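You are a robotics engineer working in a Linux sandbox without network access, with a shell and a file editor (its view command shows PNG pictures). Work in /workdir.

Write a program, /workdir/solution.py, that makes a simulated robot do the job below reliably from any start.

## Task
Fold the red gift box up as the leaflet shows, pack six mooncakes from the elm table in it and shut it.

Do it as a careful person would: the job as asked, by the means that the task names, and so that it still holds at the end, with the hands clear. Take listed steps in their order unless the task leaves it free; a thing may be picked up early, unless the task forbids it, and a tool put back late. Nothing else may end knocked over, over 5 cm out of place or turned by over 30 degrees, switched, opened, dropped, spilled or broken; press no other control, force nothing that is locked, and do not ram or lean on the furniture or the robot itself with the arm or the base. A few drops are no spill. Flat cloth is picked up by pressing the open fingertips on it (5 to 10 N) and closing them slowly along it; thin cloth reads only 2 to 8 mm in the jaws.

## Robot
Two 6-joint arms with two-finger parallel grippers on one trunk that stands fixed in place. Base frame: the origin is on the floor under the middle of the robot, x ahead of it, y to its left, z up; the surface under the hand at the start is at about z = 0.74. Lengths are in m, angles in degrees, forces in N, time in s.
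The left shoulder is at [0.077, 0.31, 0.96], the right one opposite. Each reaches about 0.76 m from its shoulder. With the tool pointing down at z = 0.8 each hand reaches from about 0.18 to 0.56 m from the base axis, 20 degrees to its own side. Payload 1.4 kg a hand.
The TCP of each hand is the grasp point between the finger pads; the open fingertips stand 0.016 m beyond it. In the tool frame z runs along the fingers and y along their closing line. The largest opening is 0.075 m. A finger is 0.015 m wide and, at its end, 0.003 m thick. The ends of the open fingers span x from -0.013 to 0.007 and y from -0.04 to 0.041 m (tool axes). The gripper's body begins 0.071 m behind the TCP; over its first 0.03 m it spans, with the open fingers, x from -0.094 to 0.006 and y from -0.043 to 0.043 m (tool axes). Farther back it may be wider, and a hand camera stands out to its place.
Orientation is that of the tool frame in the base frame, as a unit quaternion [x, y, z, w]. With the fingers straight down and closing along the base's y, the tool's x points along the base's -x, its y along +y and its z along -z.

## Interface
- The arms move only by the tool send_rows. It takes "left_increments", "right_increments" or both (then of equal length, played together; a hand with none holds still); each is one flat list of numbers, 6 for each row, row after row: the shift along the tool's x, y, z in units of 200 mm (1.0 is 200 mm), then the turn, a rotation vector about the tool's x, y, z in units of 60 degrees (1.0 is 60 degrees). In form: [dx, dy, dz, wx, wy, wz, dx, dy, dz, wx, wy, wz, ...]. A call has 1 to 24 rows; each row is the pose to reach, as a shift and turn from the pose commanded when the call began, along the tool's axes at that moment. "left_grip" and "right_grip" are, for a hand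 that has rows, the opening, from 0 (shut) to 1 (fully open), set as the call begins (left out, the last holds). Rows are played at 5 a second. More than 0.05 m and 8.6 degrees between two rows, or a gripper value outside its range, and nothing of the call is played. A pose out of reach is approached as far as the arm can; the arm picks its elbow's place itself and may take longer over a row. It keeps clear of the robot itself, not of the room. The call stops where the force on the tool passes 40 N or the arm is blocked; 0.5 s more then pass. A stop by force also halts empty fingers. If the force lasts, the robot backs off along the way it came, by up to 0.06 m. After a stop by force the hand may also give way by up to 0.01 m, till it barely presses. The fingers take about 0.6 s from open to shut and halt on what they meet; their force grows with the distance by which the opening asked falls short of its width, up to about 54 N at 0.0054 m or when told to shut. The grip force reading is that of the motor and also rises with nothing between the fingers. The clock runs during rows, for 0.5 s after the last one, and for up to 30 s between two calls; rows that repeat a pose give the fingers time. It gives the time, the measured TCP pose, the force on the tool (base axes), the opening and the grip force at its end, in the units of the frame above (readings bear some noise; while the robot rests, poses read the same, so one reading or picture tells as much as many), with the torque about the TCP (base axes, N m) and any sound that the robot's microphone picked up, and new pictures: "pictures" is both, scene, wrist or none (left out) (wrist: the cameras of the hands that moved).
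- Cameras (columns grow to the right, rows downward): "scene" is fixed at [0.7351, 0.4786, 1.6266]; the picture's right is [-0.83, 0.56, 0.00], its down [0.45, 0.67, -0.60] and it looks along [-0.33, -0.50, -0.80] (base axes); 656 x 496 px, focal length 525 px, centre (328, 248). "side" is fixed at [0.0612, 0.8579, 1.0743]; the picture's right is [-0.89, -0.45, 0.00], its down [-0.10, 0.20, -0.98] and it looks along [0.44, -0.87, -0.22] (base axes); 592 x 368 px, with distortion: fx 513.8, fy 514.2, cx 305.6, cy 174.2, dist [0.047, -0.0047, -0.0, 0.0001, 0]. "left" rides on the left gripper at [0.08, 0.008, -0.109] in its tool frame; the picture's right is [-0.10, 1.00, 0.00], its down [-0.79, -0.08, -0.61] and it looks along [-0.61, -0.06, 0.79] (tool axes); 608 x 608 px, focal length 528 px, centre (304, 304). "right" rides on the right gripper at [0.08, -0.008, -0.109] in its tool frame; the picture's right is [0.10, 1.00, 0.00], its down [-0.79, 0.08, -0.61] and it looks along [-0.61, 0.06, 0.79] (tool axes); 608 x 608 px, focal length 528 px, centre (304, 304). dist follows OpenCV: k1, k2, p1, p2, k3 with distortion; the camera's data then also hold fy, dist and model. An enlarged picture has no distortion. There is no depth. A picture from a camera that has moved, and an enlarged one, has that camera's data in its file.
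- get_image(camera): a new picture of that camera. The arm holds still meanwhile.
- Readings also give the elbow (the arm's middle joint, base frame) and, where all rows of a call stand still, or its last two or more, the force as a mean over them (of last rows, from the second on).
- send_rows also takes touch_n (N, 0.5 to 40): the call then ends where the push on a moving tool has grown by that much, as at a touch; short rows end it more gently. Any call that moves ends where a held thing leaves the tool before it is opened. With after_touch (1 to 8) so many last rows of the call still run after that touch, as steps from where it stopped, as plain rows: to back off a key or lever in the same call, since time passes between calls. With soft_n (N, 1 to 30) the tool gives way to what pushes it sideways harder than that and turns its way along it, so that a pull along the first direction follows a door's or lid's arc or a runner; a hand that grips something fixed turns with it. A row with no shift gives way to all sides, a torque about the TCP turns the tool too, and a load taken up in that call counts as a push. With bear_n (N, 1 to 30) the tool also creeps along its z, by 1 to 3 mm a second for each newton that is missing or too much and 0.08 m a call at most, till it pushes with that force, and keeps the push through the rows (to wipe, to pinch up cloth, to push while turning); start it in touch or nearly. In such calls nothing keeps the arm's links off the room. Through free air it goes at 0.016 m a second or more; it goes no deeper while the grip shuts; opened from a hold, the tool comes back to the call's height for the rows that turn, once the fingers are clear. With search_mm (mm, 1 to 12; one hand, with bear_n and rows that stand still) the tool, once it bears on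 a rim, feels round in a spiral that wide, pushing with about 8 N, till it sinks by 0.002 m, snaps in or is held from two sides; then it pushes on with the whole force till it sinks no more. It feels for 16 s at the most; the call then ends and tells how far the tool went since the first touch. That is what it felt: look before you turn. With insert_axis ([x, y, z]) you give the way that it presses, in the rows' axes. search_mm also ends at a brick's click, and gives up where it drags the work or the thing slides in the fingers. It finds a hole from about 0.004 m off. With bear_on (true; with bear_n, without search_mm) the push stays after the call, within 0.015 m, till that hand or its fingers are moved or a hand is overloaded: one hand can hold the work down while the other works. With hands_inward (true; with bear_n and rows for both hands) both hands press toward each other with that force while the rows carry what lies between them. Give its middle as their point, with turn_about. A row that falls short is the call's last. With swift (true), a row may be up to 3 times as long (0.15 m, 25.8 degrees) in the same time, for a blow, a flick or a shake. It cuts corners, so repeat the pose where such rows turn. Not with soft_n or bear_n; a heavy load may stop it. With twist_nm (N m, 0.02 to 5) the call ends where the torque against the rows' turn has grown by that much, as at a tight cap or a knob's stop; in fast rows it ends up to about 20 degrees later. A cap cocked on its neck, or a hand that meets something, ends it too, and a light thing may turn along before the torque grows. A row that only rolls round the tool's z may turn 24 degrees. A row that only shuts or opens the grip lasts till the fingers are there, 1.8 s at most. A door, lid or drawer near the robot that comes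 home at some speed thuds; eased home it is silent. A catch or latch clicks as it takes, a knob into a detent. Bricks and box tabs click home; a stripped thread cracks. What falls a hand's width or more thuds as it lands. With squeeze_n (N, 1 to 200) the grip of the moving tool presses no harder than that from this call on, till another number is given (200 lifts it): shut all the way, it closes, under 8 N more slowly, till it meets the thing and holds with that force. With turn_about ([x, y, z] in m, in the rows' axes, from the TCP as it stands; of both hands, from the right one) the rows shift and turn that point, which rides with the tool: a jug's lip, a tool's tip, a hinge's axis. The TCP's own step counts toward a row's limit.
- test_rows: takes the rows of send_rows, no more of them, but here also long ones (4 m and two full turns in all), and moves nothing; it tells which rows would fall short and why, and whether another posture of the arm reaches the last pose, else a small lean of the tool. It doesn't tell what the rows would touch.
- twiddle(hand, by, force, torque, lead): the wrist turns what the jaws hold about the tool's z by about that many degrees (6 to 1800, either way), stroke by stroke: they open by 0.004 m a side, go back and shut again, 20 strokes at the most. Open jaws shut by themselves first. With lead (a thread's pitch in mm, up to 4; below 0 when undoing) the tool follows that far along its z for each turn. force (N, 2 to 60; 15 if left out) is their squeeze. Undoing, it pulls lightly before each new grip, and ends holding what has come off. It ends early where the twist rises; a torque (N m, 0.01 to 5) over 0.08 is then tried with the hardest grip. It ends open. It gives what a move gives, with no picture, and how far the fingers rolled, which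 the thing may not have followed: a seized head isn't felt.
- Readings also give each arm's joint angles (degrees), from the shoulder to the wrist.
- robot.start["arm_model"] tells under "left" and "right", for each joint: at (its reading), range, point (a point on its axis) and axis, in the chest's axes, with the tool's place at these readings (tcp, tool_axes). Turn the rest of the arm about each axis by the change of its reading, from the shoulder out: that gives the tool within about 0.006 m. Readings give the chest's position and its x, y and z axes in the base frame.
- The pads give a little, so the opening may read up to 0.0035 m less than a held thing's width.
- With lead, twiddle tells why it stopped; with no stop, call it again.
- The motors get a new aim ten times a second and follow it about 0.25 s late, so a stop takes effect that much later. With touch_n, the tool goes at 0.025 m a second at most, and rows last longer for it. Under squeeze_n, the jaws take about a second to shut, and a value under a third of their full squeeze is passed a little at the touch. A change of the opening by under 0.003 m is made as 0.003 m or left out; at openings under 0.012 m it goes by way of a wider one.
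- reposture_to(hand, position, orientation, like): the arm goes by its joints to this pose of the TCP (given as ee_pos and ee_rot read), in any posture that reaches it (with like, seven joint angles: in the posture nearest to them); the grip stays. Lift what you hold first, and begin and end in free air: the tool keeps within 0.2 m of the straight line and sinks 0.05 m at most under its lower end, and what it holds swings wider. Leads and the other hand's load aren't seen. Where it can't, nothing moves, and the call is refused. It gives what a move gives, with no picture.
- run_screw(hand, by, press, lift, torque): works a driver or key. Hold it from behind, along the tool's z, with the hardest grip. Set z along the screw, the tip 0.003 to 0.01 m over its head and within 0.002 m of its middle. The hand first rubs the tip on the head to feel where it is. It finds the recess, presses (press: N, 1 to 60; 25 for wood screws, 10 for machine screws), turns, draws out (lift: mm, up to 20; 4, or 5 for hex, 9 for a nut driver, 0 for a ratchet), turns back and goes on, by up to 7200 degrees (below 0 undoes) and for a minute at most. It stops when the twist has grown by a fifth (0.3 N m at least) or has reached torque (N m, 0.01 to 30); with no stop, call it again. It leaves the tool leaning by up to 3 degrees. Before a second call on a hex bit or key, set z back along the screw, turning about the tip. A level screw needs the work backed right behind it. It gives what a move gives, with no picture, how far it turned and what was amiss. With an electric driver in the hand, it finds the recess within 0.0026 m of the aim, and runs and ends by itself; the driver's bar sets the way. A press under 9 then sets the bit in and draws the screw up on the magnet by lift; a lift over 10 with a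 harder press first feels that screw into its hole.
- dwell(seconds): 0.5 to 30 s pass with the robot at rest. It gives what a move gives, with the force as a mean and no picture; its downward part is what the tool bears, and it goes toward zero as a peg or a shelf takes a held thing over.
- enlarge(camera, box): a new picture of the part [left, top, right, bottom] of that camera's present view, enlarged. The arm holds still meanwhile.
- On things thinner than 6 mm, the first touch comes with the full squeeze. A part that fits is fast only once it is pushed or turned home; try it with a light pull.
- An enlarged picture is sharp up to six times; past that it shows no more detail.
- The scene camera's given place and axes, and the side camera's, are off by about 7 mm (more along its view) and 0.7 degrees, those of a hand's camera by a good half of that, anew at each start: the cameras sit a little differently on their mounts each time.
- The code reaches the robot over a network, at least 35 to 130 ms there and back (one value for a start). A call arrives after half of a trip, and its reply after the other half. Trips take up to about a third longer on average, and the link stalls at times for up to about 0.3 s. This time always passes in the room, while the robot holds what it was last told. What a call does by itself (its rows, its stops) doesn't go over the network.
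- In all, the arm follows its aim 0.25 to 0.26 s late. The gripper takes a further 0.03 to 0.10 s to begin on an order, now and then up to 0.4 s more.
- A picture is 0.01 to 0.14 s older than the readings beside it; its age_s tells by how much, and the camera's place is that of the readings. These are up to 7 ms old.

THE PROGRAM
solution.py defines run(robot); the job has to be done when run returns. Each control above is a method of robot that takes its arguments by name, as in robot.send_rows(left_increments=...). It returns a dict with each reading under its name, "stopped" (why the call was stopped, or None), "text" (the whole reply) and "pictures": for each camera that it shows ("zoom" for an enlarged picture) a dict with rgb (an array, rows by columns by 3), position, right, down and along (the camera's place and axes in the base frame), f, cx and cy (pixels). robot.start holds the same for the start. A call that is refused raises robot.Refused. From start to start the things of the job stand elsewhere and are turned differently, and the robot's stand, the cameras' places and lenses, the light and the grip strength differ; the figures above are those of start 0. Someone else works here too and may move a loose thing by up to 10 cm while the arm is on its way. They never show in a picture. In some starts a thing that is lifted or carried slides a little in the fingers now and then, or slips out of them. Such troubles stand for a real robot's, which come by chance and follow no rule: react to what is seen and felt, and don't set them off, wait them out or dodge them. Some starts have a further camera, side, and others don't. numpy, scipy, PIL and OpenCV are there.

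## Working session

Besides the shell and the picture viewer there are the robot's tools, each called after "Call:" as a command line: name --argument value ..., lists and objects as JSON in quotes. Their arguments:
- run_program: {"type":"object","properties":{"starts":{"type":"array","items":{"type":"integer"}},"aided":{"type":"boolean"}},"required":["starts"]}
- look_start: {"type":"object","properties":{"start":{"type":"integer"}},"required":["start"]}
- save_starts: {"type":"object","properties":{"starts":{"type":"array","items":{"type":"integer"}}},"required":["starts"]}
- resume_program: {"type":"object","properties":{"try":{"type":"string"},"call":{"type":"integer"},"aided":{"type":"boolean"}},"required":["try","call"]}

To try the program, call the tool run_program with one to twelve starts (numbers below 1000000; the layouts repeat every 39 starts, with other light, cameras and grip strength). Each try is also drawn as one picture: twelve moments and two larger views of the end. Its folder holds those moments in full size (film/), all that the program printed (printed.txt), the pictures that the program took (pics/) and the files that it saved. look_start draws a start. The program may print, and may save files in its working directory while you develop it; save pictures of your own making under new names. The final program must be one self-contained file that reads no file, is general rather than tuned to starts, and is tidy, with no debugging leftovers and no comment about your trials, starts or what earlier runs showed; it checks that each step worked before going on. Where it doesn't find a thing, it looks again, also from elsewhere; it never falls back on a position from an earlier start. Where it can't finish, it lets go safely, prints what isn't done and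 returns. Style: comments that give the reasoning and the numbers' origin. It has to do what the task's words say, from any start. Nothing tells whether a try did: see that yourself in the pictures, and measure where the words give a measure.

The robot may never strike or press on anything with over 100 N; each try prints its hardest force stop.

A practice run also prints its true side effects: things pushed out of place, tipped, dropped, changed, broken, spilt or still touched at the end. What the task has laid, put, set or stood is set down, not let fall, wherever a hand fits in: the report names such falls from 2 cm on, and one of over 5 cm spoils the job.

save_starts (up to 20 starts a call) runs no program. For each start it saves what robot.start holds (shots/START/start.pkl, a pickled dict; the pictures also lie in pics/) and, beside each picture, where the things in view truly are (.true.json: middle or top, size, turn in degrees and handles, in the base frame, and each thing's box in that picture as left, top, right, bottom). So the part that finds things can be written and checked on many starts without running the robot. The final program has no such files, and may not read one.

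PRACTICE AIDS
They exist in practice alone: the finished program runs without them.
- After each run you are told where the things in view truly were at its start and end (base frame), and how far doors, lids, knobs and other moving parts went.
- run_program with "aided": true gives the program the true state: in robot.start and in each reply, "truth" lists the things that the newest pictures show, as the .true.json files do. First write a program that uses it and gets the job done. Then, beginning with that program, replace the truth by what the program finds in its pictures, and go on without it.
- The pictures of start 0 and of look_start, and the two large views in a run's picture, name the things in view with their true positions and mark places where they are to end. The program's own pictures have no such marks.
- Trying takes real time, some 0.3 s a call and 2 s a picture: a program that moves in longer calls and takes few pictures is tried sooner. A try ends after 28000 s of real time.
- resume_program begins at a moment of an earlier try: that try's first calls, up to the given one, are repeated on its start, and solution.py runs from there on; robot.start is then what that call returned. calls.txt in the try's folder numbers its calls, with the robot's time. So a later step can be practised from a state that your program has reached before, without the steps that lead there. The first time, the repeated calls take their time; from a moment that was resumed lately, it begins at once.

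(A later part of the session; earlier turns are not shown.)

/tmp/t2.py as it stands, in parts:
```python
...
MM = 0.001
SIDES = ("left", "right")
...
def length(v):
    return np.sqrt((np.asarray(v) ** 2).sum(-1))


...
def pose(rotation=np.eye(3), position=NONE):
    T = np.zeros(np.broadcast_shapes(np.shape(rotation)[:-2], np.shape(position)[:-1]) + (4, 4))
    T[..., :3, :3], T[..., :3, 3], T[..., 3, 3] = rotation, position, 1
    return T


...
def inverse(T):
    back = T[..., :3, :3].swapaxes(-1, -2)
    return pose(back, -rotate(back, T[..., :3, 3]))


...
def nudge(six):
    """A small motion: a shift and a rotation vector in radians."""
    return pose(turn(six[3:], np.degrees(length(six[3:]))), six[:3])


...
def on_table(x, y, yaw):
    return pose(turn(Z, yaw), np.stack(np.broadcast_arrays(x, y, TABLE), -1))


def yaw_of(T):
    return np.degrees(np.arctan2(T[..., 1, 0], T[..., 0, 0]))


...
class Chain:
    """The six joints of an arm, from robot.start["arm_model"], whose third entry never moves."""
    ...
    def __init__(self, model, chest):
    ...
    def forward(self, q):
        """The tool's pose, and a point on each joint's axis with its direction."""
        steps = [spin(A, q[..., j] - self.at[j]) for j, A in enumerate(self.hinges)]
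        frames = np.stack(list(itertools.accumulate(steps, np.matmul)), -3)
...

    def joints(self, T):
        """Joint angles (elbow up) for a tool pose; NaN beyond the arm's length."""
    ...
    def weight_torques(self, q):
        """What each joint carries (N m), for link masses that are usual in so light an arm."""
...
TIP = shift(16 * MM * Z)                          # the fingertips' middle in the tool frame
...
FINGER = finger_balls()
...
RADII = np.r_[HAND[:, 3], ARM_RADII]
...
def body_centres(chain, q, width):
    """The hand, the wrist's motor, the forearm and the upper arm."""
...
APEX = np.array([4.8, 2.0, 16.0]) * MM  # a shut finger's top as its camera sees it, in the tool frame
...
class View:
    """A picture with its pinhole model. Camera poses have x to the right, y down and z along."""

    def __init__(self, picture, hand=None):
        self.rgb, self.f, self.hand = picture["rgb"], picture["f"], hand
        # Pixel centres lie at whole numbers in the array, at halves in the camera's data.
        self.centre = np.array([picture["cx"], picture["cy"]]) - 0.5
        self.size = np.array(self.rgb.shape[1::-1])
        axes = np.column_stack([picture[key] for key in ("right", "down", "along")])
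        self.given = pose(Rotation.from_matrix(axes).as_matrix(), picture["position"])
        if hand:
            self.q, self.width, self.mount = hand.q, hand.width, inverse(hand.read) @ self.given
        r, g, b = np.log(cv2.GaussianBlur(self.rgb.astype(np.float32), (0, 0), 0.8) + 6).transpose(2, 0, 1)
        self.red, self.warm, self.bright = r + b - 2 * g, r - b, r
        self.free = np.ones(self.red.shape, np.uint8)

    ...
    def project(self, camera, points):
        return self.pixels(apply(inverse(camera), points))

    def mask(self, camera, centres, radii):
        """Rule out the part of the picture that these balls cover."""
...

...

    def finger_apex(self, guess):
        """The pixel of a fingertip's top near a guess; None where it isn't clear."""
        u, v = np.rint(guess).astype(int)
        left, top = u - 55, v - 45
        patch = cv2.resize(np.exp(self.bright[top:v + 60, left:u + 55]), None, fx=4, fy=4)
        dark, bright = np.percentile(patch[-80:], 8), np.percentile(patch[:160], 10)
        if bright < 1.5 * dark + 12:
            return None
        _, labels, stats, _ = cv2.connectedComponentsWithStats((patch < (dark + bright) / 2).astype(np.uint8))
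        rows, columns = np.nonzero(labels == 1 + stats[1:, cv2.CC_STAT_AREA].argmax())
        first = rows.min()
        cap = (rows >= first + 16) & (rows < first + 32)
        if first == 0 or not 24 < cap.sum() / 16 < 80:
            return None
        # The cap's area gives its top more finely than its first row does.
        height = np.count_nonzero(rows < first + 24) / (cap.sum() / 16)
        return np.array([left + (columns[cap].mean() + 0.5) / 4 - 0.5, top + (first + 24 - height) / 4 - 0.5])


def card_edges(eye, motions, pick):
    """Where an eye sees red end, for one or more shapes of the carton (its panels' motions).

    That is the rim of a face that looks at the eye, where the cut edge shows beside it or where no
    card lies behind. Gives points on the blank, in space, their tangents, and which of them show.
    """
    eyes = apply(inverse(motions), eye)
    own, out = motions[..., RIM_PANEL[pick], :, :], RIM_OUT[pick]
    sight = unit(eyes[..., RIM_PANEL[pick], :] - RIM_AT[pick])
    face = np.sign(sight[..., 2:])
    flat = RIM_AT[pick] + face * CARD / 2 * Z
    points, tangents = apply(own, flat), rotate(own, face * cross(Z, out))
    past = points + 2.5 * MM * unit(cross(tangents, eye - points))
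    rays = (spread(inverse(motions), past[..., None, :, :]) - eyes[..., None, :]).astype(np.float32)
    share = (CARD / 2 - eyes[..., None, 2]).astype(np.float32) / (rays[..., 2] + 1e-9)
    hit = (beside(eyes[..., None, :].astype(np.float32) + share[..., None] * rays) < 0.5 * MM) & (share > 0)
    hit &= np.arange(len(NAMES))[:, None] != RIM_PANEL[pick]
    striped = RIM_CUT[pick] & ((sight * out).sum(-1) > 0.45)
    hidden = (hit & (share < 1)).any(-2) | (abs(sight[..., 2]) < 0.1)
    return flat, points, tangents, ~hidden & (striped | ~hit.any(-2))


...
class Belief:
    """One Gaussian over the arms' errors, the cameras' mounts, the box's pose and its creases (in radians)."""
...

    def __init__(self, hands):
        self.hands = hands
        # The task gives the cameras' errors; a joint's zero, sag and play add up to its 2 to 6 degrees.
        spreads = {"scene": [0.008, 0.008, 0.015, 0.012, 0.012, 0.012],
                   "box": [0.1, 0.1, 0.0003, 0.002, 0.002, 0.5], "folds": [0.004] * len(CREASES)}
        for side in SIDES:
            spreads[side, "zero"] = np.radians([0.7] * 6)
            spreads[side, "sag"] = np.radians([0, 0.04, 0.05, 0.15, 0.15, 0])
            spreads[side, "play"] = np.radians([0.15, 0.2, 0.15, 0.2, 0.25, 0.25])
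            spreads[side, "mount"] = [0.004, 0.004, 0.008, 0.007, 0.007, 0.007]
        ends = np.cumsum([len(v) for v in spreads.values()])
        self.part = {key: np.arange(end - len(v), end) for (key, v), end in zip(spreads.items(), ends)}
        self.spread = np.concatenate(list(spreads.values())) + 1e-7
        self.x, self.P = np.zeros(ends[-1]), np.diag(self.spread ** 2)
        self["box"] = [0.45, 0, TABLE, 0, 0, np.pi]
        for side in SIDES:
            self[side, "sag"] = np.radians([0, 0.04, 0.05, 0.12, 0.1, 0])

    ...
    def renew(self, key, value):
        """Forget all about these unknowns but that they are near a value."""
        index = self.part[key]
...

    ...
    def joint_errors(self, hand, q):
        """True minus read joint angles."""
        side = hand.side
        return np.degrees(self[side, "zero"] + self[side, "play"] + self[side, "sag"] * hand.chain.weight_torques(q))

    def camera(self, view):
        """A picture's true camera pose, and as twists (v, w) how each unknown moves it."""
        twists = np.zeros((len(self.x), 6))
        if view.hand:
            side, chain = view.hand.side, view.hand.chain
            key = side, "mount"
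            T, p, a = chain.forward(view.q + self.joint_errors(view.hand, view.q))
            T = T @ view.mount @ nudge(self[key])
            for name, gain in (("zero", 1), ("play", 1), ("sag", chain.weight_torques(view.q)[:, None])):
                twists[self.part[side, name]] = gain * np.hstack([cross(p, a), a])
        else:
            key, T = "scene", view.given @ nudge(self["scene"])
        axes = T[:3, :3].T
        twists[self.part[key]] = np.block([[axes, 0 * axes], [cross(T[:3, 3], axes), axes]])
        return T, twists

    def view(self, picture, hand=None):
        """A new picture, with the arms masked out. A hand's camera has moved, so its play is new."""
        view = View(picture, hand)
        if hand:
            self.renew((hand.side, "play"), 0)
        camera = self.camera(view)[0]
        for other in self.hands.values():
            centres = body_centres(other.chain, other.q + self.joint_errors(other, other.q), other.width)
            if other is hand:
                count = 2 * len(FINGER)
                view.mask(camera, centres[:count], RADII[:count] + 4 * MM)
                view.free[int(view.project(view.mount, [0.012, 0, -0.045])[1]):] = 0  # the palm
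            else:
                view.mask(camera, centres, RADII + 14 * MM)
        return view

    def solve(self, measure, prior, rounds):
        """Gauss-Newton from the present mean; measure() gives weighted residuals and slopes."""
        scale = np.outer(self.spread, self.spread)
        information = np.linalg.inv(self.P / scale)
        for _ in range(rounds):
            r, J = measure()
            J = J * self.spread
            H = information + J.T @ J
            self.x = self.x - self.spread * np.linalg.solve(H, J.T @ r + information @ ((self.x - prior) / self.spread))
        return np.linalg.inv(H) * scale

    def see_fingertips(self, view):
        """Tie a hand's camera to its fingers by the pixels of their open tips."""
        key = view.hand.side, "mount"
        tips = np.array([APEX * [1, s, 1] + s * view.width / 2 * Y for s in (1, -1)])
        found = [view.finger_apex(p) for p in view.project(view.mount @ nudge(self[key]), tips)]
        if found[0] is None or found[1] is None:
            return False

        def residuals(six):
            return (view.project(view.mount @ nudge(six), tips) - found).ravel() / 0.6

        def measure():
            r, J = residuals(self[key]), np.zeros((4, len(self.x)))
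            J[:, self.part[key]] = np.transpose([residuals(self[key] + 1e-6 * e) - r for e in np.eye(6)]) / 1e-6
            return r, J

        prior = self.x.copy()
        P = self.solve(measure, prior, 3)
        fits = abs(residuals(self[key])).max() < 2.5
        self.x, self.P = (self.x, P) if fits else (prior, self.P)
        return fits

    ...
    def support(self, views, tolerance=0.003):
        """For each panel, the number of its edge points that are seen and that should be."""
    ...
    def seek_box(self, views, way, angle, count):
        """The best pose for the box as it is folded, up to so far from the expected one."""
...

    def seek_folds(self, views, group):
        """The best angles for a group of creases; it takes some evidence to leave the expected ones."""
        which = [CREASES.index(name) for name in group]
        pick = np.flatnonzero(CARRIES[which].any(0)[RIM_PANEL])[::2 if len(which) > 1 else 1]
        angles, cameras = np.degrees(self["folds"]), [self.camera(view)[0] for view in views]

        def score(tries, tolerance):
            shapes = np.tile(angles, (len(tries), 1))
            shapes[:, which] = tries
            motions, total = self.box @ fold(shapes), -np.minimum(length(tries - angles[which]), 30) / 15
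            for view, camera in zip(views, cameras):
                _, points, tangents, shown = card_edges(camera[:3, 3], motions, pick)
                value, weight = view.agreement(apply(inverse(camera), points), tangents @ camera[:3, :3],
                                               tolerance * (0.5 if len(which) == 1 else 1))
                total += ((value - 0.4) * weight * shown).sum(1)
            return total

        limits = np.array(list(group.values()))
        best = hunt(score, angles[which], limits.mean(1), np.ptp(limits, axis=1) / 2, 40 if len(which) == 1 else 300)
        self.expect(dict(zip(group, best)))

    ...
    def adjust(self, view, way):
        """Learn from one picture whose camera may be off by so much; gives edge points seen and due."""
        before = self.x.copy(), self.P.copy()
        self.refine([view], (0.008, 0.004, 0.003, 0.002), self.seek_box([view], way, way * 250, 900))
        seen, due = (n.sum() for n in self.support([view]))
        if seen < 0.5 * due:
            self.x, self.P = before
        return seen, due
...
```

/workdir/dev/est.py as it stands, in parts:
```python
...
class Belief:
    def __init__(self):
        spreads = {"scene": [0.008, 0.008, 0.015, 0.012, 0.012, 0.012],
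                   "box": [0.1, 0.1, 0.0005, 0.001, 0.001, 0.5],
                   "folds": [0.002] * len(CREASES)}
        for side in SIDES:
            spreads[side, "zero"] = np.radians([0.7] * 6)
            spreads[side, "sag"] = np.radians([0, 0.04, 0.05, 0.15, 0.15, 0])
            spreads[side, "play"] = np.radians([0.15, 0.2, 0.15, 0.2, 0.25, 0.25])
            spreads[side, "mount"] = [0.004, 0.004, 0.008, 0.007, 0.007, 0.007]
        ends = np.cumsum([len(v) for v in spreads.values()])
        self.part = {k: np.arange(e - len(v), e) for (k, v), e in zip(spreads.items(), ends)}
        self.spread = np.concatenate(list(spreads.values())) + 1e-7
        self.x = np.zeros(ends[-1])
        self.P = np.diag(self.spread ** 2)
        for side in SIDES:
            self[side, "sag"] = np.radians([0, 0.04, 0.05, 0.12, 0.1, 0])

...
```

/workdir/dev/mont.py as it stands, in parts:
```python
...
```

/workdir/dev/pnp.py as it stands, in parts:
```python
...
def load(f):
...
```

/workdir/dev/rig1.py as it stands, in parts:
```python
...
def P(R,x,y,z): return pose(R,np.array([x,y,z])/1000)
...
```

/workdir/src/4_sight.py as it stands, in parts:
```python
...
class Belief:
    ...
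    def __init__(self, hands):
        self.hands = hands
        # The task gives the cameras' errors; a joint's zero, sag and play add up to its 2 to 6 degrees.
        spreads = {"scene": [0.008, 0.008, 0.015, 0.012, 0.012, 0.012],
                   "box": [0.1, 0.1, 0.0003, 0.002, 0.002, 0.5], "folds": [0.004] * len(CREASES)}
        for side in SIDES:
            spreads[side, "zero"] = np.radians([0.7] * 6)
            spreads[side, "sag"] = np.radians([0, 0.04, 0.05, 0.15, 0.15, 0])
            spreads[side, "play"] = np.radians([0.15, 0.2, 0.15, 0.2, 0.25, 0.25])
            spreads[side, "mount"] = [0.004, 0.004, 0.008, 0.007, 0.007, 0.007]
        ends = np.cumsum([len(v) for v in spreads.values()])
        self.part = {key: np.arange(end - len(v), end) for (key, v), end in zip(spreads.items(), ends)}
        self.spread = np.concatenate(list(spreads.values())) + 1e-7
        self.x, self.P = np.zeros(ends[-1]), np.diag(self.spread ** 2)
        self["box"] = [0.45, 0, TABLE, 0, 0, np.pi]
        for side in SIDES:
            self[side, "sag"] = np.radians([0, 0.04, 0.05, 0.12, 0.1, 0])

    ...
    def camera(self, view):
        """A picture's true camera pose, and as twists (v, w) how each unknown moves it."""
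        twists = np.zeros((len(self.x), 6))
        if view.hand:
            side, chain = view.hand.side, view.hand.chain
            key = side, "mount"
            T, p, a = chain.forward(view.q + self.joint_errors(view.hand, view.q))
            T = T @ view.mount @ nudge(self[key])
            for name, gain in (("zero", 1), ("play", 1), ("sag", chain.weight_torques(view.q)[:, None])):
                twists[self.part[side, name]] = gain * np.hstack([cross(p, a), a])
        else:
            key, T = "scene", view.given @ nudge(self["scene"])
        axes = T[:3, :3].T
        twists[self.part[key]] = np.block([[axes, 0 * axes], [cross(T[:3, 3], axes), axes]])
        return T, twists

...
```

View /workdir/view/a.png

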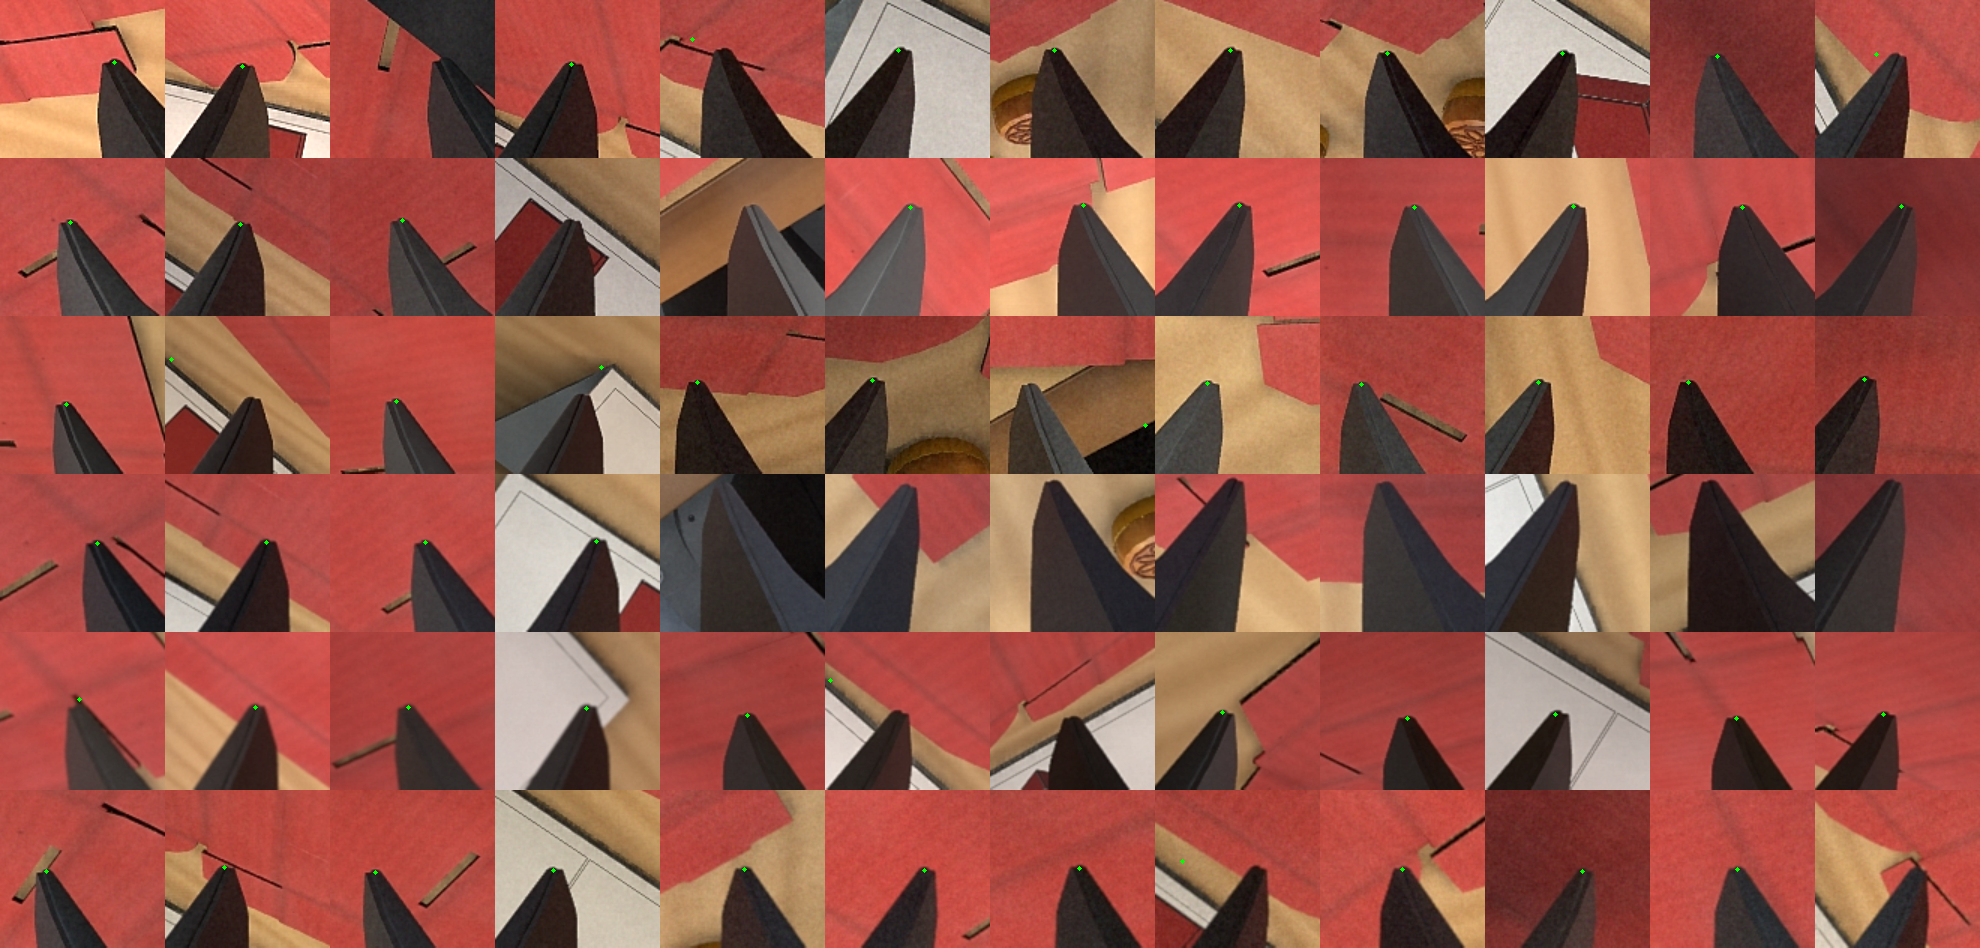

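```bash
cd /workdir/src && python3 - <<'E'
import re
s=open('4_sight.py').read()
s=s.replace('''    def __init__(self, picture, hand=None):
        self.rgb, self.f, self.hand = picture["rgb"], picture["f"], hand
''','''    def __init__(self, picture, hands, name):
        self.rgb, self.f = picture["rgb"], picture["f"]
        self.hands = [copy.copy(hand) for hand in hands.values()]
        self.hand = next((hand for hand in self.hands if hand.side == name), None)
''')
s=s.replace('''        if hand:
            self.q, self.width, self.mount = hand.q, hand.width, inverse(hand.read) @ self.given
''','''        self.mount = inverse(self.hand.read) @ self.given if self.hand else None
''')
a=s.index('    def finger_apex'); b=s.index('def card_edges')
s=s[:a]+'''
def finger_apex(brightness, guess):
    """The pixel of a dark fingertip's top near a guess; None where it isn't clear."""
    u, v = np.rint(guess).astype(int)
    left, top = u - 60, v - 70
    patch = cv2.resize(brightness[top:v + 70, left:u + 60], None, fx=4, fy=4)
    dark, bright = np.percentile(patch[-80:], 8), np.percentile(patch[:80], 25)
    if bright < 1.3 * dark + 8:
        return None
    finger = cv2.morphologyEx((patch < (dark + bright) / 2).astype(np.uint8), cv2.MORPH_OPEN, np.ones((13, 13)))
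    _, labels, stats, _ = cv2.connectedComponentsWithStats(finger)
    rows, columns = np.nonzero(labels == 1 + stats[1:, cv2.CC_STAT_AREA].argmax())
    first = rows.min()
    cap = (rows >= first + 16) & (rows < first + 32)
    if first == 0 or not 24 < cap.sum() / 16 < 80:
        return None
    # The cap's area gives its top more finely than its first row does.
    height = np.count_nonzero(rows < first + 24) / (cap.sum() / 16)
    return np.array([left + (columns[cap].mean() + 0.5) / 4 - 0.5, top + (first + 24 - height) / 4 - 0.5])


'''+s[b:]
s=s.replace('''    def __init__(self, hands):
        self.hands = hands
''','''    def __init__(self):
''')
s=s.replace('''            side, chain = view.hand.side, view.hand.chain
            key = side, "mount"
            T, p, a = chain.forward(view.q + self.joint_errors(view.hand, view.q))''','''            side, chain, q = view.hand.side, view.hand.chain, view.hand.q
            key = side, "mount"
            T, p, a = chain.forward(q + self.joint_errors(view.hand, q))''').replace('chain.weight_torques(view.q)','chain.weight_torques(q)')
a=s.index('    def view(self'); b=s.index('    def solve')
s=s[:a]+'''    def admit(self, view):
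        """Mask the arms out of a new picture. A hand's camera has moved, so its play is new."""
        if view.hand:
            self.renew((view.hand.side, "play"), 0)
        camera = self.camera(view)[0]
        for hand in view.hands:
            centres = body_centres(hand.chain, hand.q + self.joint_errors(hand, hand.q), hand.width)
            if hand is view.hand:
                count = 2 * len(FINGER)
                view.mask(camera, centres[:count], RADII[:count] + 4 * MM)
                view.free[int(view.project(view.mount, [0.012, 0, -0.045])[1]):] = 0  # the palm
            else:
                view.mask(camera, centres, RADII + 14 * MM)
        return view

'''+s[b:]
s=s.replace('''    def see_fingertips(self, view):
        """Tie a hand's camera to its fingers by the pixels of their open tips."""
        key = view.hand.side, "mount"
        tips = np.array([APEX * [1, s, 1] + s * view.width / 2 * Y for s in (1, -1)])
        found = [view.finger_apex(p) for p in view.project(view.mount @ nudge(self[key]), tips)]
''','''    def see_fingertips(self, views):
        """Tie a hand's camera to its open fingers, which stand out in the mean of several pictures."""
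        view, brightness = views[0], np.mean([np.exp(view.bright) for view in views], 0)
        key = view.hand.side, "mount"
        tips = np.array([APEX * [1, s, 1] + s * view.hand.width / 2 * Y for s in (1, -1)])
        found = [finger_apex(brightness, p) for p in view.project(view.mount, tips)]
''')
s=s.replace('''self.seek_box([view], way, way * 250, 900))''','''self.seek_box([view], way, way * 200, int(way * 50000)))''').replace("if seen < 0.5 * due:","if seen < 0.62 * due:")
open('4_sight.py','w').write(s)
E
cat > /tmp/t.py <<'E'
import pickle,time,sys
class H: pass
def mk(hands,d):
    for s,h in hands.items(): h.read=d['read'][s]; h.q=h.chain.joints(h.read); h.width=d['width'][s]
    return View(d['pic'],hands,d['cam'])
for n in (4,23,30,35,36,37):
    D=pickle.load(open('/workdir/runs/088_start%d/data.pkl'%n,'rb')); s=D['start']
    chest=pose(np.array(s['chest axes']).T,s['chest position']); hands={}
    for side in SIDES:
        h=H(); h.side=side; h.chain=Chain(s['arm_model'][side],chest); hands[side]=h
    b=Belief(); t=[x for x in s['truth'] if x['name']=='red gift box'][0]; TB=on_table(*t['centre'][:2],t['yaw'])
    V=[mk(hands,d) for d in D['data']]; t0=time.time()
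    v=b.admit(V[0]); b.box=b.seek_box([v],0.25,180,20000)
    print(n,'global',(inverse(TB)@b.box)[:2,3].round(3),yaw_of(inverse(TB)@b.box).round(1),round(time.time()-t0,2),np.round(b.adjust(b.admit(V[1]),0.02)))
    for side in SIDES: print('  ',b.see_fingertips([v for v in V if v.hand and v.hand.side==side][:4]),(b[side,'mount']*1000).round(1),end='')
    print()
    order=[k for pair in zip(range(2,15),range(15,28)) for k in pair if k<len(V)]
    out={'left':[],'right':[]}
    for k in order:
        v=b.admit(V[k]); h=v.hand
        tip=lambda: (inverse(b.box)@h.chain.forward(h.q+b.joint_errors(h,h.q))[0]@TIP)[:3,3]
        a=tip(); seen,due=b.adjust(v,0.05 if len(out[h.side])<3 else 0.012); e=(tip()-a)*1000
        out[h.side].append('%.1f(%d/%d)'%(length(e),seen,due))
    for k,o in out.items(): print('  ',k,' '.join(o))
    print('   box err',((inverse(TB)@b.box)[:3,3]*1000).round(1),yaw_of(inverse(TB)@b.box).round(1),'sd',(np.sqrt(np.diag(b.P))[b.part['box']]*1000).round(1),'zero',np.degrees(b['left','zero']).round(1),np.degrees(b['right','zero']).round(1))
E
cat [1234]*.py /tmp/t.py > /tmp/t2.py && timeout 300 python3 /tmp/t2.py
```

```text
4 global [-0.006  0.122] -176.4 3.05 [ 78. 297.]
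   True [-2.  -0.7 11.8  0.2 -1.   0.7]   True [ 2.3  3.5 -3.6 -1.5  1.2 -0.2]
   left 0.0(58/111) 0.0(29/80) 0.0(47/157) 0.0(25/93) 0.0(33/176) 0.0(26/48) 0.0(33/106) 0.0(29/95) 0.0(44/94) 0.0(22/78) 0.0(39/107) 0.0(43/91) 0.0(32/124)
   right 0.0(45/88) 0.0(55/93) 0.0(51/143) 0.0(43/103) 0.0(24/72) 0.0(13/55) 0.0(18/77) 0.0(33/101) 0.0(17/69) 0.0(15/55) 0.0(32/88) 0.0(31/94) 0.0(52/137)
   box err [ -5.8 121.7   0. ] -176.4 sd [1.e+02 1.e+02 3.e-01 2.e+00 2.e+00 5.e+02] zero [0. 0. 0. 0. 0. 0.] [0. 0. 0. 0. 0. 0.]
23 global [0.014 0.008] -1.3 2.61 [82. 87.]
   True [ 1.7  0.6 -1.2 -0.1  0.5  2.5]   True [-1.1  2.9  2.4 -1.4 -0.9  2.4]
   left 18.9(130/152) 4.4(95/114) 1.7(133/147) 1.0(108/118) 0.6(89/93) 0.8(145/171) 0.6(71/75) 0.8(91/99) 0.8(95/107) 0.4(142/163) 0.7(102/120) 1.1(90/93) 1.0(79/84)
   right 10.4(104/110) 1.2(74/82) 3.1(102/114) 1.5(73/76) 1.9(41/42) 0.6(57/61) 0.7(137/164) 0.4(87/96) 0.8(107/111) 1.6(72/82) 0.8(99/112) 0.4(121/138) 0.7(96/103)
   box err [ 2.9  6.1 -0.1] -1.3 sd [0.8 1.  0.3 1.6 1.6 2.5] zero [ 1.  -0.4 -0.3 -0.2  0.2 -1.5] [-0.6 -0.3 -0.1  1.7  1.  -0.6]
30 global [0.018 0.016] 0.0 2.39 [233. 265.]
   True [ 1.3 -2.4 -6.7  0.9  1.3 -6.3]   True [ 7.   0.7 -3.9  0.   4.1 -5.5]
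   left 0.0(78/144) 8.0(77/113) 6.0(143/157) 3.3(130/152) 1.2(89/94) 1.1(115/142) 0.6(100/109) 1.6(71/78) 1.0(56/63) 1.2(74/84) 0.7(138/159) 1.0(101/110) 1.6(100/105)
   right 9.7(66/91) 11.3(110/115) 1.2(80/87) 1.3(76/81) 1.3(81/85) 1.8(62/75) 2.5(100/160) 1.1(97/112) 0.8(155/170) 0.9(122/141) 1.6(70/80) 0.6(99/102) 0.3(84/93)
   box err [-7.8 -6.5  0. ] 0.1 sd [1.  1.2 0.3 1.6 1.6 2.8] zero [ 0.5 -0.2 -0.5 -1.6  3.2 -0.6] [ 0.8 -0.3 -0.9 -2.4  0.8 -3.3]
35 global [ 0.005 -0.015] 0.0 2.04 [280. 312.]
   True [-2.8  0.1 -1.4 -0.2 -1.  -2.7]   True [ 1.9 10.1 -5.6 -4.6  0.9  0.3]
   left 16.3(123/144) 3.0(101/121) 2.5(120/128) 1.1(101/110) 1.4(88/93) 0.5(154/181) 1.0(93/96) 0.8(86/92) 0.9(99/114) 1.3(128/149) 0.8(100/117) 1.7(71/74) 0.6(85/90)
   right 13.9(102/110) 2.0(80/86) 1.8(121/139) 2.2(79/83) 1.3(54/62) 1.8(72/78) 3.4(155/201) 1.0(94/105) 1.0(157/178) 1.1(78/93) 1.5(107/127) 0.6(111/132) 1.2(80/82)
   box err [-4.4 -8.1 -0. ] 1.5 sd [0.8 1.  0.3 1.6 1.6 2.4] zero [-2.2 -0.1 -0.1  1.7 -0.8 -0.6] [ 1.  -0.5 -0.5 -2.2 -0.6  2.3]
36 global [0.004 0.01 ] 1.1 2.18 [37. 44.]
   True [-0.3 -0.9 -4.   0.5 -0.3  1.5]   True [ 0.5 -2.9  5.1  1.4  0.7 -4.8]
   left 21.3(95/123) 10.2(90/126) 1.3(133/143) 2.8(113/129) 3.3(91/101) 1.8(149/173) 3.5(104/116) 2.4(85/89) 2.0(88/93) 1.0(90/102) 0.6(112/135) 1.6(87/97) 0.9(67/72)
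   right 12.4(102/115) 5.8(114/150) 2.7(119/129) 3.3(69/82) 0.8(124/153) 1.1(118/128) 0.8(84/91) 3.6(84/102) 1.2(67/78) 1.6(107/116) 2.3(90/95) 1.5(111/122) 2.0(122/148)
   box err [ 6.8 -8.5 -0. ] 0.6 sd [1.  1.5 0.3 1.6 1.6 2.7] zero [-1.2  0.  -0.2  3.5  0.8  5.7] [ 0.6 -0.9  0.5  0.2 -1.2 -4.5]
37 global [0.019 0.022] -0.8 2.37 [245. 275.]
   True [ 5.2 -1.7 -4.2  0.7  2.8 -2.2]   True [-1.5 -1.5 -4.5  0.8 -0.5 -1.9]
   left 7.6(142/157) 3.6(100/118) 0.9(112/118) 1.2(138/149) 1.3(91/96) 1.0(152/179) 1.7(119/127) 0.4(85/89) 1.8(160/178) 1.7(108/120) 2.6(62/66) 0.5(65/69) 1.3(115/122)
   right 4.5(83/91) 1.8(107/121) 1.6(115/151) 3.2(85/94) 2.9(142/163) 0.2(126/135) 1.0(72/86) 2.4(105/119) 0.4(119/146) 1.0(95/105) 0.7(128/142) 1.3(86/92) 1.2(83/102)
   box err [ 4.3  3.9 -0.1] -0.7 sd [0.8 1.  0.3 1.6 1.5 2.5] zero [ 0.  -0.4  0.1  0.3 -0.9  0.1] [-0.8 -0.5  0.2  1.1 -0.7 -3. ]
```

```bash
cd /workdir/src && sed -i 's/np.radians(\[0.7\] \* 6)/np.radians([1.0, 0.7, 0.7, 2.5, 2.5, 3.5])/' 4_sight.py && python3 - <<'E'
s=open('/workdir/src/4_sight.py').read()
s=s.replace('''    def seek_folds(self''','''    def discover(self, views):
        """Find the flat blank, in whichever picture shows it best and however it is turned."""
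        finds = []
        for view, yaw in itertools.product(views, (180, 240, 120, 0, 60, 300)):
            self.box = on_table(0.45, 0.0, yaw)
            self.box = self.seek_box([view], 0.2, 32, 3000)
            seen, due = (n.sum() for n in self.support([view], 0.006))
            finds.append((seen / (due + 40), self.box))
            if finds[-1][0] > 0.7:
                break
        share, self.box = max(finds, key=lambda find: find[0])
        return share

    def seek_folds(self''')
open('/workdir/src/4_sight.py','w').write(s)
s=open('/tmp/t.py').read()
s=s.replace("v=b.admit(V[0]); b.box=b.seek_box([v],0.25,180,20000)","v=b.admit(V[0]); print(round(b.discover([v]),2),end=' ')")
open('/tmp/t.py','w').write(s)
E
cat [1234]*.py /tmp/t.py > /tmp/t2.py && timeout 300 python3 /tmp/t2.py
```

```text
0.73 4 global [ 0.002 -0.   ] 0.7 0.54 [269. 294.]
   True [-2.  -0.7 11.8  0.2 -1.   0.7]   True [ 2.3  3.5 -3.6 -1.5  1.2 -0.2]
   left 3.9(105/117) 3.1(84/88) 1.7(149/164) 0.8(85/89) 0.0(110/192) 1.8(52/58) 1.1(108/113) 0.9(75/120) 0.9(93/100) 1.0(68/74) 1.7(95/107) 1.0(72/89) 0.7(126/132)
   right 5.8(72/78) 1.3(89/97) 0.9(122/142) 2.2(79/107) 1.8(64/68) 1.6(60/63) 1.2(68/81) 1.3(98/108) 0.8(63/69) 1.2(44/45) 0.5(71/87) 1.0(88/94) 1.0(95/111)
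   box err [-0.5  0.2 -0.1] 0.3 sd [0.9 1.1 0.3 1.7 1.7 2.7] zero [-0.7 -0.4  0.2  0.6 -0.1  1.9] [ 0.2 -0.3 -0.4  0.2  0.8  0.1]
0.66 23 global [0.014 0.008] -1.5 2.3 [82. 87.]
   True [ 1.7  0.6 -1.2 -0.1  0.5  2.5]   True [-1.1  2.9  2.4 -1.4 -0.9  2.4]
   left 19.0(129/152) 3.1(96/114) 1.4(133/147) 1.0(108/118) 1.0(89/93) 0.8(145/171) 0.6(71/75) 0.9(91/99) 0.4(94/107) 0.4(143/163) 0.8(102/120) 1.0(90/93) 0.9(79/84)
   right 9.9(104/110) 1.4(75/82) 2.6(102/114) 1.3(73/76) 1.9(41/42) 0.5(57/61) 1.1(138/165) 0.3(87/96) 0.7(106/111) 1.7(72/82) 0.9(99/112) 0.5(121/139) 0.6(96/103)
   box err [ 2.6  6.3 -0.1] -1.3 sd [0.8 1.  0.3 1.6 1.6 2.6] zero [ 1.  -0.3 -0.3 -0.2  0.2 -1.7] [-0.6 -0.3 -0.2  1.9  1.  -0.6]
0.71 30 global [0.017 0.015] 0.1 0.44 [233. 265.]
   True [ 1.3 -2.4 -6.7  0.9  1.3 -6.3]   True [ 7.   0.7 -3.9  0.   4.1 -5.5]
   left 18.6(126/145) 1.6(89/108) 1.8(144/156) 1.3(131/152) 0.7(89/94) 0.6(116/141) 1.0(100/109) 1.6(71/78) 0.8(56/63) 0.6(74/84) 1.2(138/160) 1.4(102/110) 2.1(100/105)
   right 16.5(85/94) 3.3(110/115) 1.2(81/87) 0.8(76/80) 1.1(79/83) 1.1(66/76) 0.0(99/161) 0.9(97/112) 1.0(156/170) 1.1(121/141) 1.5(70/80) 0.9(99/102) 0.7(84/93)
   box err [-8.6 -7.4 -0.1] 0.2 sd [1.  1.2 0.3 1.6 1.6 2.7] zero [ 0.5 -0.1 -0.5 -1.8  3.4 -0.7] [ 0.7 -0.4 -0.6 -2.9  0.7 -3.8]
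0.77 35 global [ 0.003 -0.015] -0.0 0.47 [280. 312.]
   True [-2.8  0.1 -1.4 -0.2 -1.  -2.7]   True [ 1.9 10.1 -5.6 -4.6  0.9  0.3]
   left 14.7(122/144) 1.5(102/121) 1.5(120/128) 1.4(100/109) 1.5(88/93) 0.8(154/181) 1.1(93/96) 0.9(86/92) 1.0(99/114) 1.2(128/149) 1.0(100/117) 1.8(71/74) 0.8(85/90)
   right 15.5(102/109) 5.4(79/86) 2.8(121/139) 1.0(79/83) 1.1(54/62) 1.3(71/77) 2.5(155/200) 0.8(94/105) 1.0(156/178) 1.0(79/93) 1.0(108/127) 0.5(111/132) 1.0(80/82)
   box err [-4.3 -8.5 -0. ] 1.5 sd [0.8 1.  0.3 1.6 1.6 2.5] zero [-2.2 -0.1 -0.2  1.8 -0.8 -0.8] [ 1.1 -0.6 -0.4 -2.4 -0.5  2.6]
0.45 36 global [0.004 0.009] 0.4 2.2 [37. 44.]
   True [-0.3 -0.9 -4.   0.5 -0.3  1.5]   True [ 0.5 -2.9  5.1  1.4  0.7 -4.8]
   left 12.9(102/124) 3.6(106/125) 1.7(135/144) 1.6(115/130) 1.9(93/101) 0.7(149/174) 1.4(106/118) 1.8(84/88) 1.4(87/93) 0.3(88/100) 0.6(112/135) 1.2(87/97) 1.0(67/72)
   right 7.8(102/115) 3.1(115/151) 1.9(119/131) 0.4(73/84) 1.6(125/153) 0.2(118/129) 0.6(83/91) 3.1(84/102) 1.0(67/79) 1.7(107/116) 2.1(89/94) 1.3(110/122) 2.0(121/146)
   box err [ 7.3 -8.7  0. ] 0.8 sd [1.  1.5 0.3 1.7 1.6 2.7] zero [-1.1 -0.  -0.3  3.8  0.9  6.4] [ 0.6 -0.9  0.5  0.3 -1.4 -5.1]
0.76 37 global [0.019 0.022] -1.0 0.46 [245. 275.]
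   True [ 5.2 -1.7 -4.2  0.7  2.8 -2.2]   True [-1.5 -1.5 -4.5  0.8 -0.5 -1.9]
   left 7.6(142/157) 2.5(100/118) 1.4(112/118) 0.9(139/150) 1.3(90/96) 1.1(152/179) 1.9(119/127) 0.3(84/88) 1.6(160/178) 1.6(107/120) 2.5(62/66) 0.6(65/69) 1.2(115/122)
   right 7.8(85/92) 2.2(107/121) 1.6(116/152) 1.9(85/94) 2.2(141/163) 0.2(125/135) 0.8(71/86) 2.2(105/118) 0.7(119/146) 1.2(95/105) 0.6(128/141) 1.4(86/92) 1.1(83/102)
   box err [ 4.   4.1 -0.1] -0.6 sd [0.9 1.1 0.3 1.6 1.6 2.6] zero [-0.1 -0.3  0.   0.3 -1.   0.1] [-0.9 -0.3 -0.   1.3 -0.7 -3.4]
```

```bash
cd /workdir/src && cat [1234]*.py > /tmp/b.py && python3 - <<'E'
s=open('/tmp/b.py').read()
s=s.replace('''            spreads[side, "mount"] =''','''            spreads[side, "base"] = BASE
            spreads[side, "mount"] =''')
s=s.replace('''            T = T @ view.mount @ nudge(self[key])
''','''            T = nudge(self[side,"base"]) @ T @ view.mount @ nudge(self[key]); twists[self.part[side,"base"]]=np.eye(6)
''')
t=open('/tmp/t.py').read().replace("(inverse(b.box)@h.chain","(inverse(b.box)@nudge(b[h.side,'base'])@h.chain")
t=t.replace("    for k,o in out.items(): print('  ',k,' '.join(o))","    print('   inn',np.mean([float(x.split('(')[0]) for o in out.values() for x in o[3:]]).round(2),'base',(b['left','base']*1000).round(1),(b['right','base']*1000).round(1))")
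t=t.replace("    for side in SIDES: print('  ',b.see","    if FIX: b.box=TB; b.P[b.part['box'],:]=0; b.P[:,b.part['box']]=0; b.P[b.part['box'],b.part['box']]=np.square([.0005,.0005,.0003,.001,.001,.005])\n    for side in SIDES: ('  ',b.see").replace(",end='')\n    print()",")")
for name,base,fix in (('a',[0]*6,1),('b',[.006,.006,.006,.008,.008,0],1)):
    open('/tmp/t%s.py'%name,'w').write('BASE=%r;FIX=%d\n'%(base,fix)+s+t)
E
timeout 300 python3 /tmp/ta.py | grep -v global > /tmp/a.txt & timeout 300 python3 /tmp/tb.py | grep -v global; wait; cat /tmp/a.txt | cut -c1-90
```

```text
   inn 1.1 base [ 4.6  4.3 -1.1  2.2 -3.7 -0. ] [ 3.1 -2.5  1.7 -3.  -5.5  0. ]
   box err [ 0.1 -0.  -0. ] 0.0 sd [0.5 0.5 0.3 1.  1.  4.4] zero [-0.4 -0.3  0.2  0.5 -0.3  2.1] [ 0.   0.2 -0.1 -0.5  0.7  0.3]
   inn 0.88 base [-2.   0.2  0.8  1.5 -1.3  0. ] [ 6.7 -0.2 -0.  -1.   1.7  0. ]
   box err [ 0. -0. -0.] -0.2 sd [0.5 0.5 0.3 1.  1.  4.3] zero [-0.3 -0.3 -0.1 -0.4  0.1 -1.7] [ 0.4 -0.4 -0.1  1.8  1.1 -0.7]
   inn 0.95 base [-2.2 -1.2  0.6  2.5 -8.5 -0. ] [-4.3  0.8 -0.2 -0.5 -7.6 -0. ]
   box err [-0. -0. -0.] 0.0 sd [0.5 0.5 0.3 1.  1.  4.3] zero [ 0.5 -0.  -0.  -2.2  3.  -0.7] [ 0.3 -0.4 -0.3 -3.   0.6 -3.9]
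   inn 0.89 base [ 5.2  4.5 -0.2  3.3 -1.1 -0. ] [-5.4 -4.7 -1.7 -3.4 -6.3 -0. ]
   box err [-0. -0.  0.] 0.1 sd [0.5 0.5 0.3 1.  1.  4.3] zero [-0.6 -0.  -0.1  1.6 -0.9 -0.4] [-0.2 -0.3 -0.6 -2.4 -0.8  2.8]
   inn 1.31 base [10.7  2.3 -3.1  0.3  1.9 -0. ] [ 5.1 -3.5  0.6 -2.3 -2.8  0. ]
   box err [ 0.1 -0.   0. ] -0.0 sd [0.5 0.5 0.3 1.  1.  4.2] zero [-0.  -0.5 -0.3  4.   1.   6.7] [-0.1 -0.4  0.2  0.  -1.4 -5. ]
   inn 1.13 base [  8.8   5.6  -1.5   2.9 -10.5  -0. ] [ 9.5 -2.  -0.5 -2.7 -4.5  0. ]
   box err [ 0.1 -0.   0. ] -0.0 sd [0.5 0.5 0.3 1.  1.  4.3] zero [-0.6  0.2 -0.   0.2 -1.3  0.4] [-0.2 -0.1  0.1  1.  -0.9 -3.2]
   inn 1.1 base [-0.  0.  0. -0. -0.  0.] [-0. -0.  0. -0. -0. -0.]
   box err [-0.1  0.1 -0.1] 0.2 sd [0.4 0.5 0.3 0.9 0.9 2.2] zero [-0.7 -0.5  0.2  0.5 -0.
   inn 1.23 base [-0.  0.  0. -0. -0.  0.] [ 0.  0. -0. -0.  0.  0.]
   box err [ 0.7  1.  -0. ] -0.7 sd [0.4 0.4 0.3 0.9 0.9 1.9] zero [ 0.4 -0.8  0.1 -0.2  0
   inn 1.69 base [-0. -0.  0.  0. -0.  0.] [-0. -0.  0. -0. -0. -0.]
   box err [-1.9 -1.7 -0.2] 0.0 sd [0.4 0.5 0.3 0.9 0.9 2.1] zero [ 1.4 -1.1  0.5 -2.   3.
   inn 1.76 base [ 0. -0.  0.  0.  0. -0.] [-0. -0.  0.  0. -0. -0.]
   box err [-1.4 -1.5 -0.1] 0.7 sd [0.4 0.4 0.3 0.9 0.9 1.8] zero [-1.4  0.4 -0.6  1.8 -0.
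   inn 2.16 base [ 0.  0. -0. -0.  0. -0.] [ 0. -0.  0.  0.  0.  0.]
   box err [ 1.6 -0.8  0.1] 0.2 sd [0.4 0.5 0.3 0.9 0.9 1.6] zero [-1.   1.7 -1.9  3.8  0.
   inn 1.52 base [-0.  0.  0. -0. -0.  0.] [ 0.  0.  0. -0.  0.  0.]
   box err [ 0.7  0.6 -0. ] -0.1 sd [0.4 0.4 0.3 0.9 0.9 1.8] zero [-0.5 -0.7  0.4  0.2 -0
```

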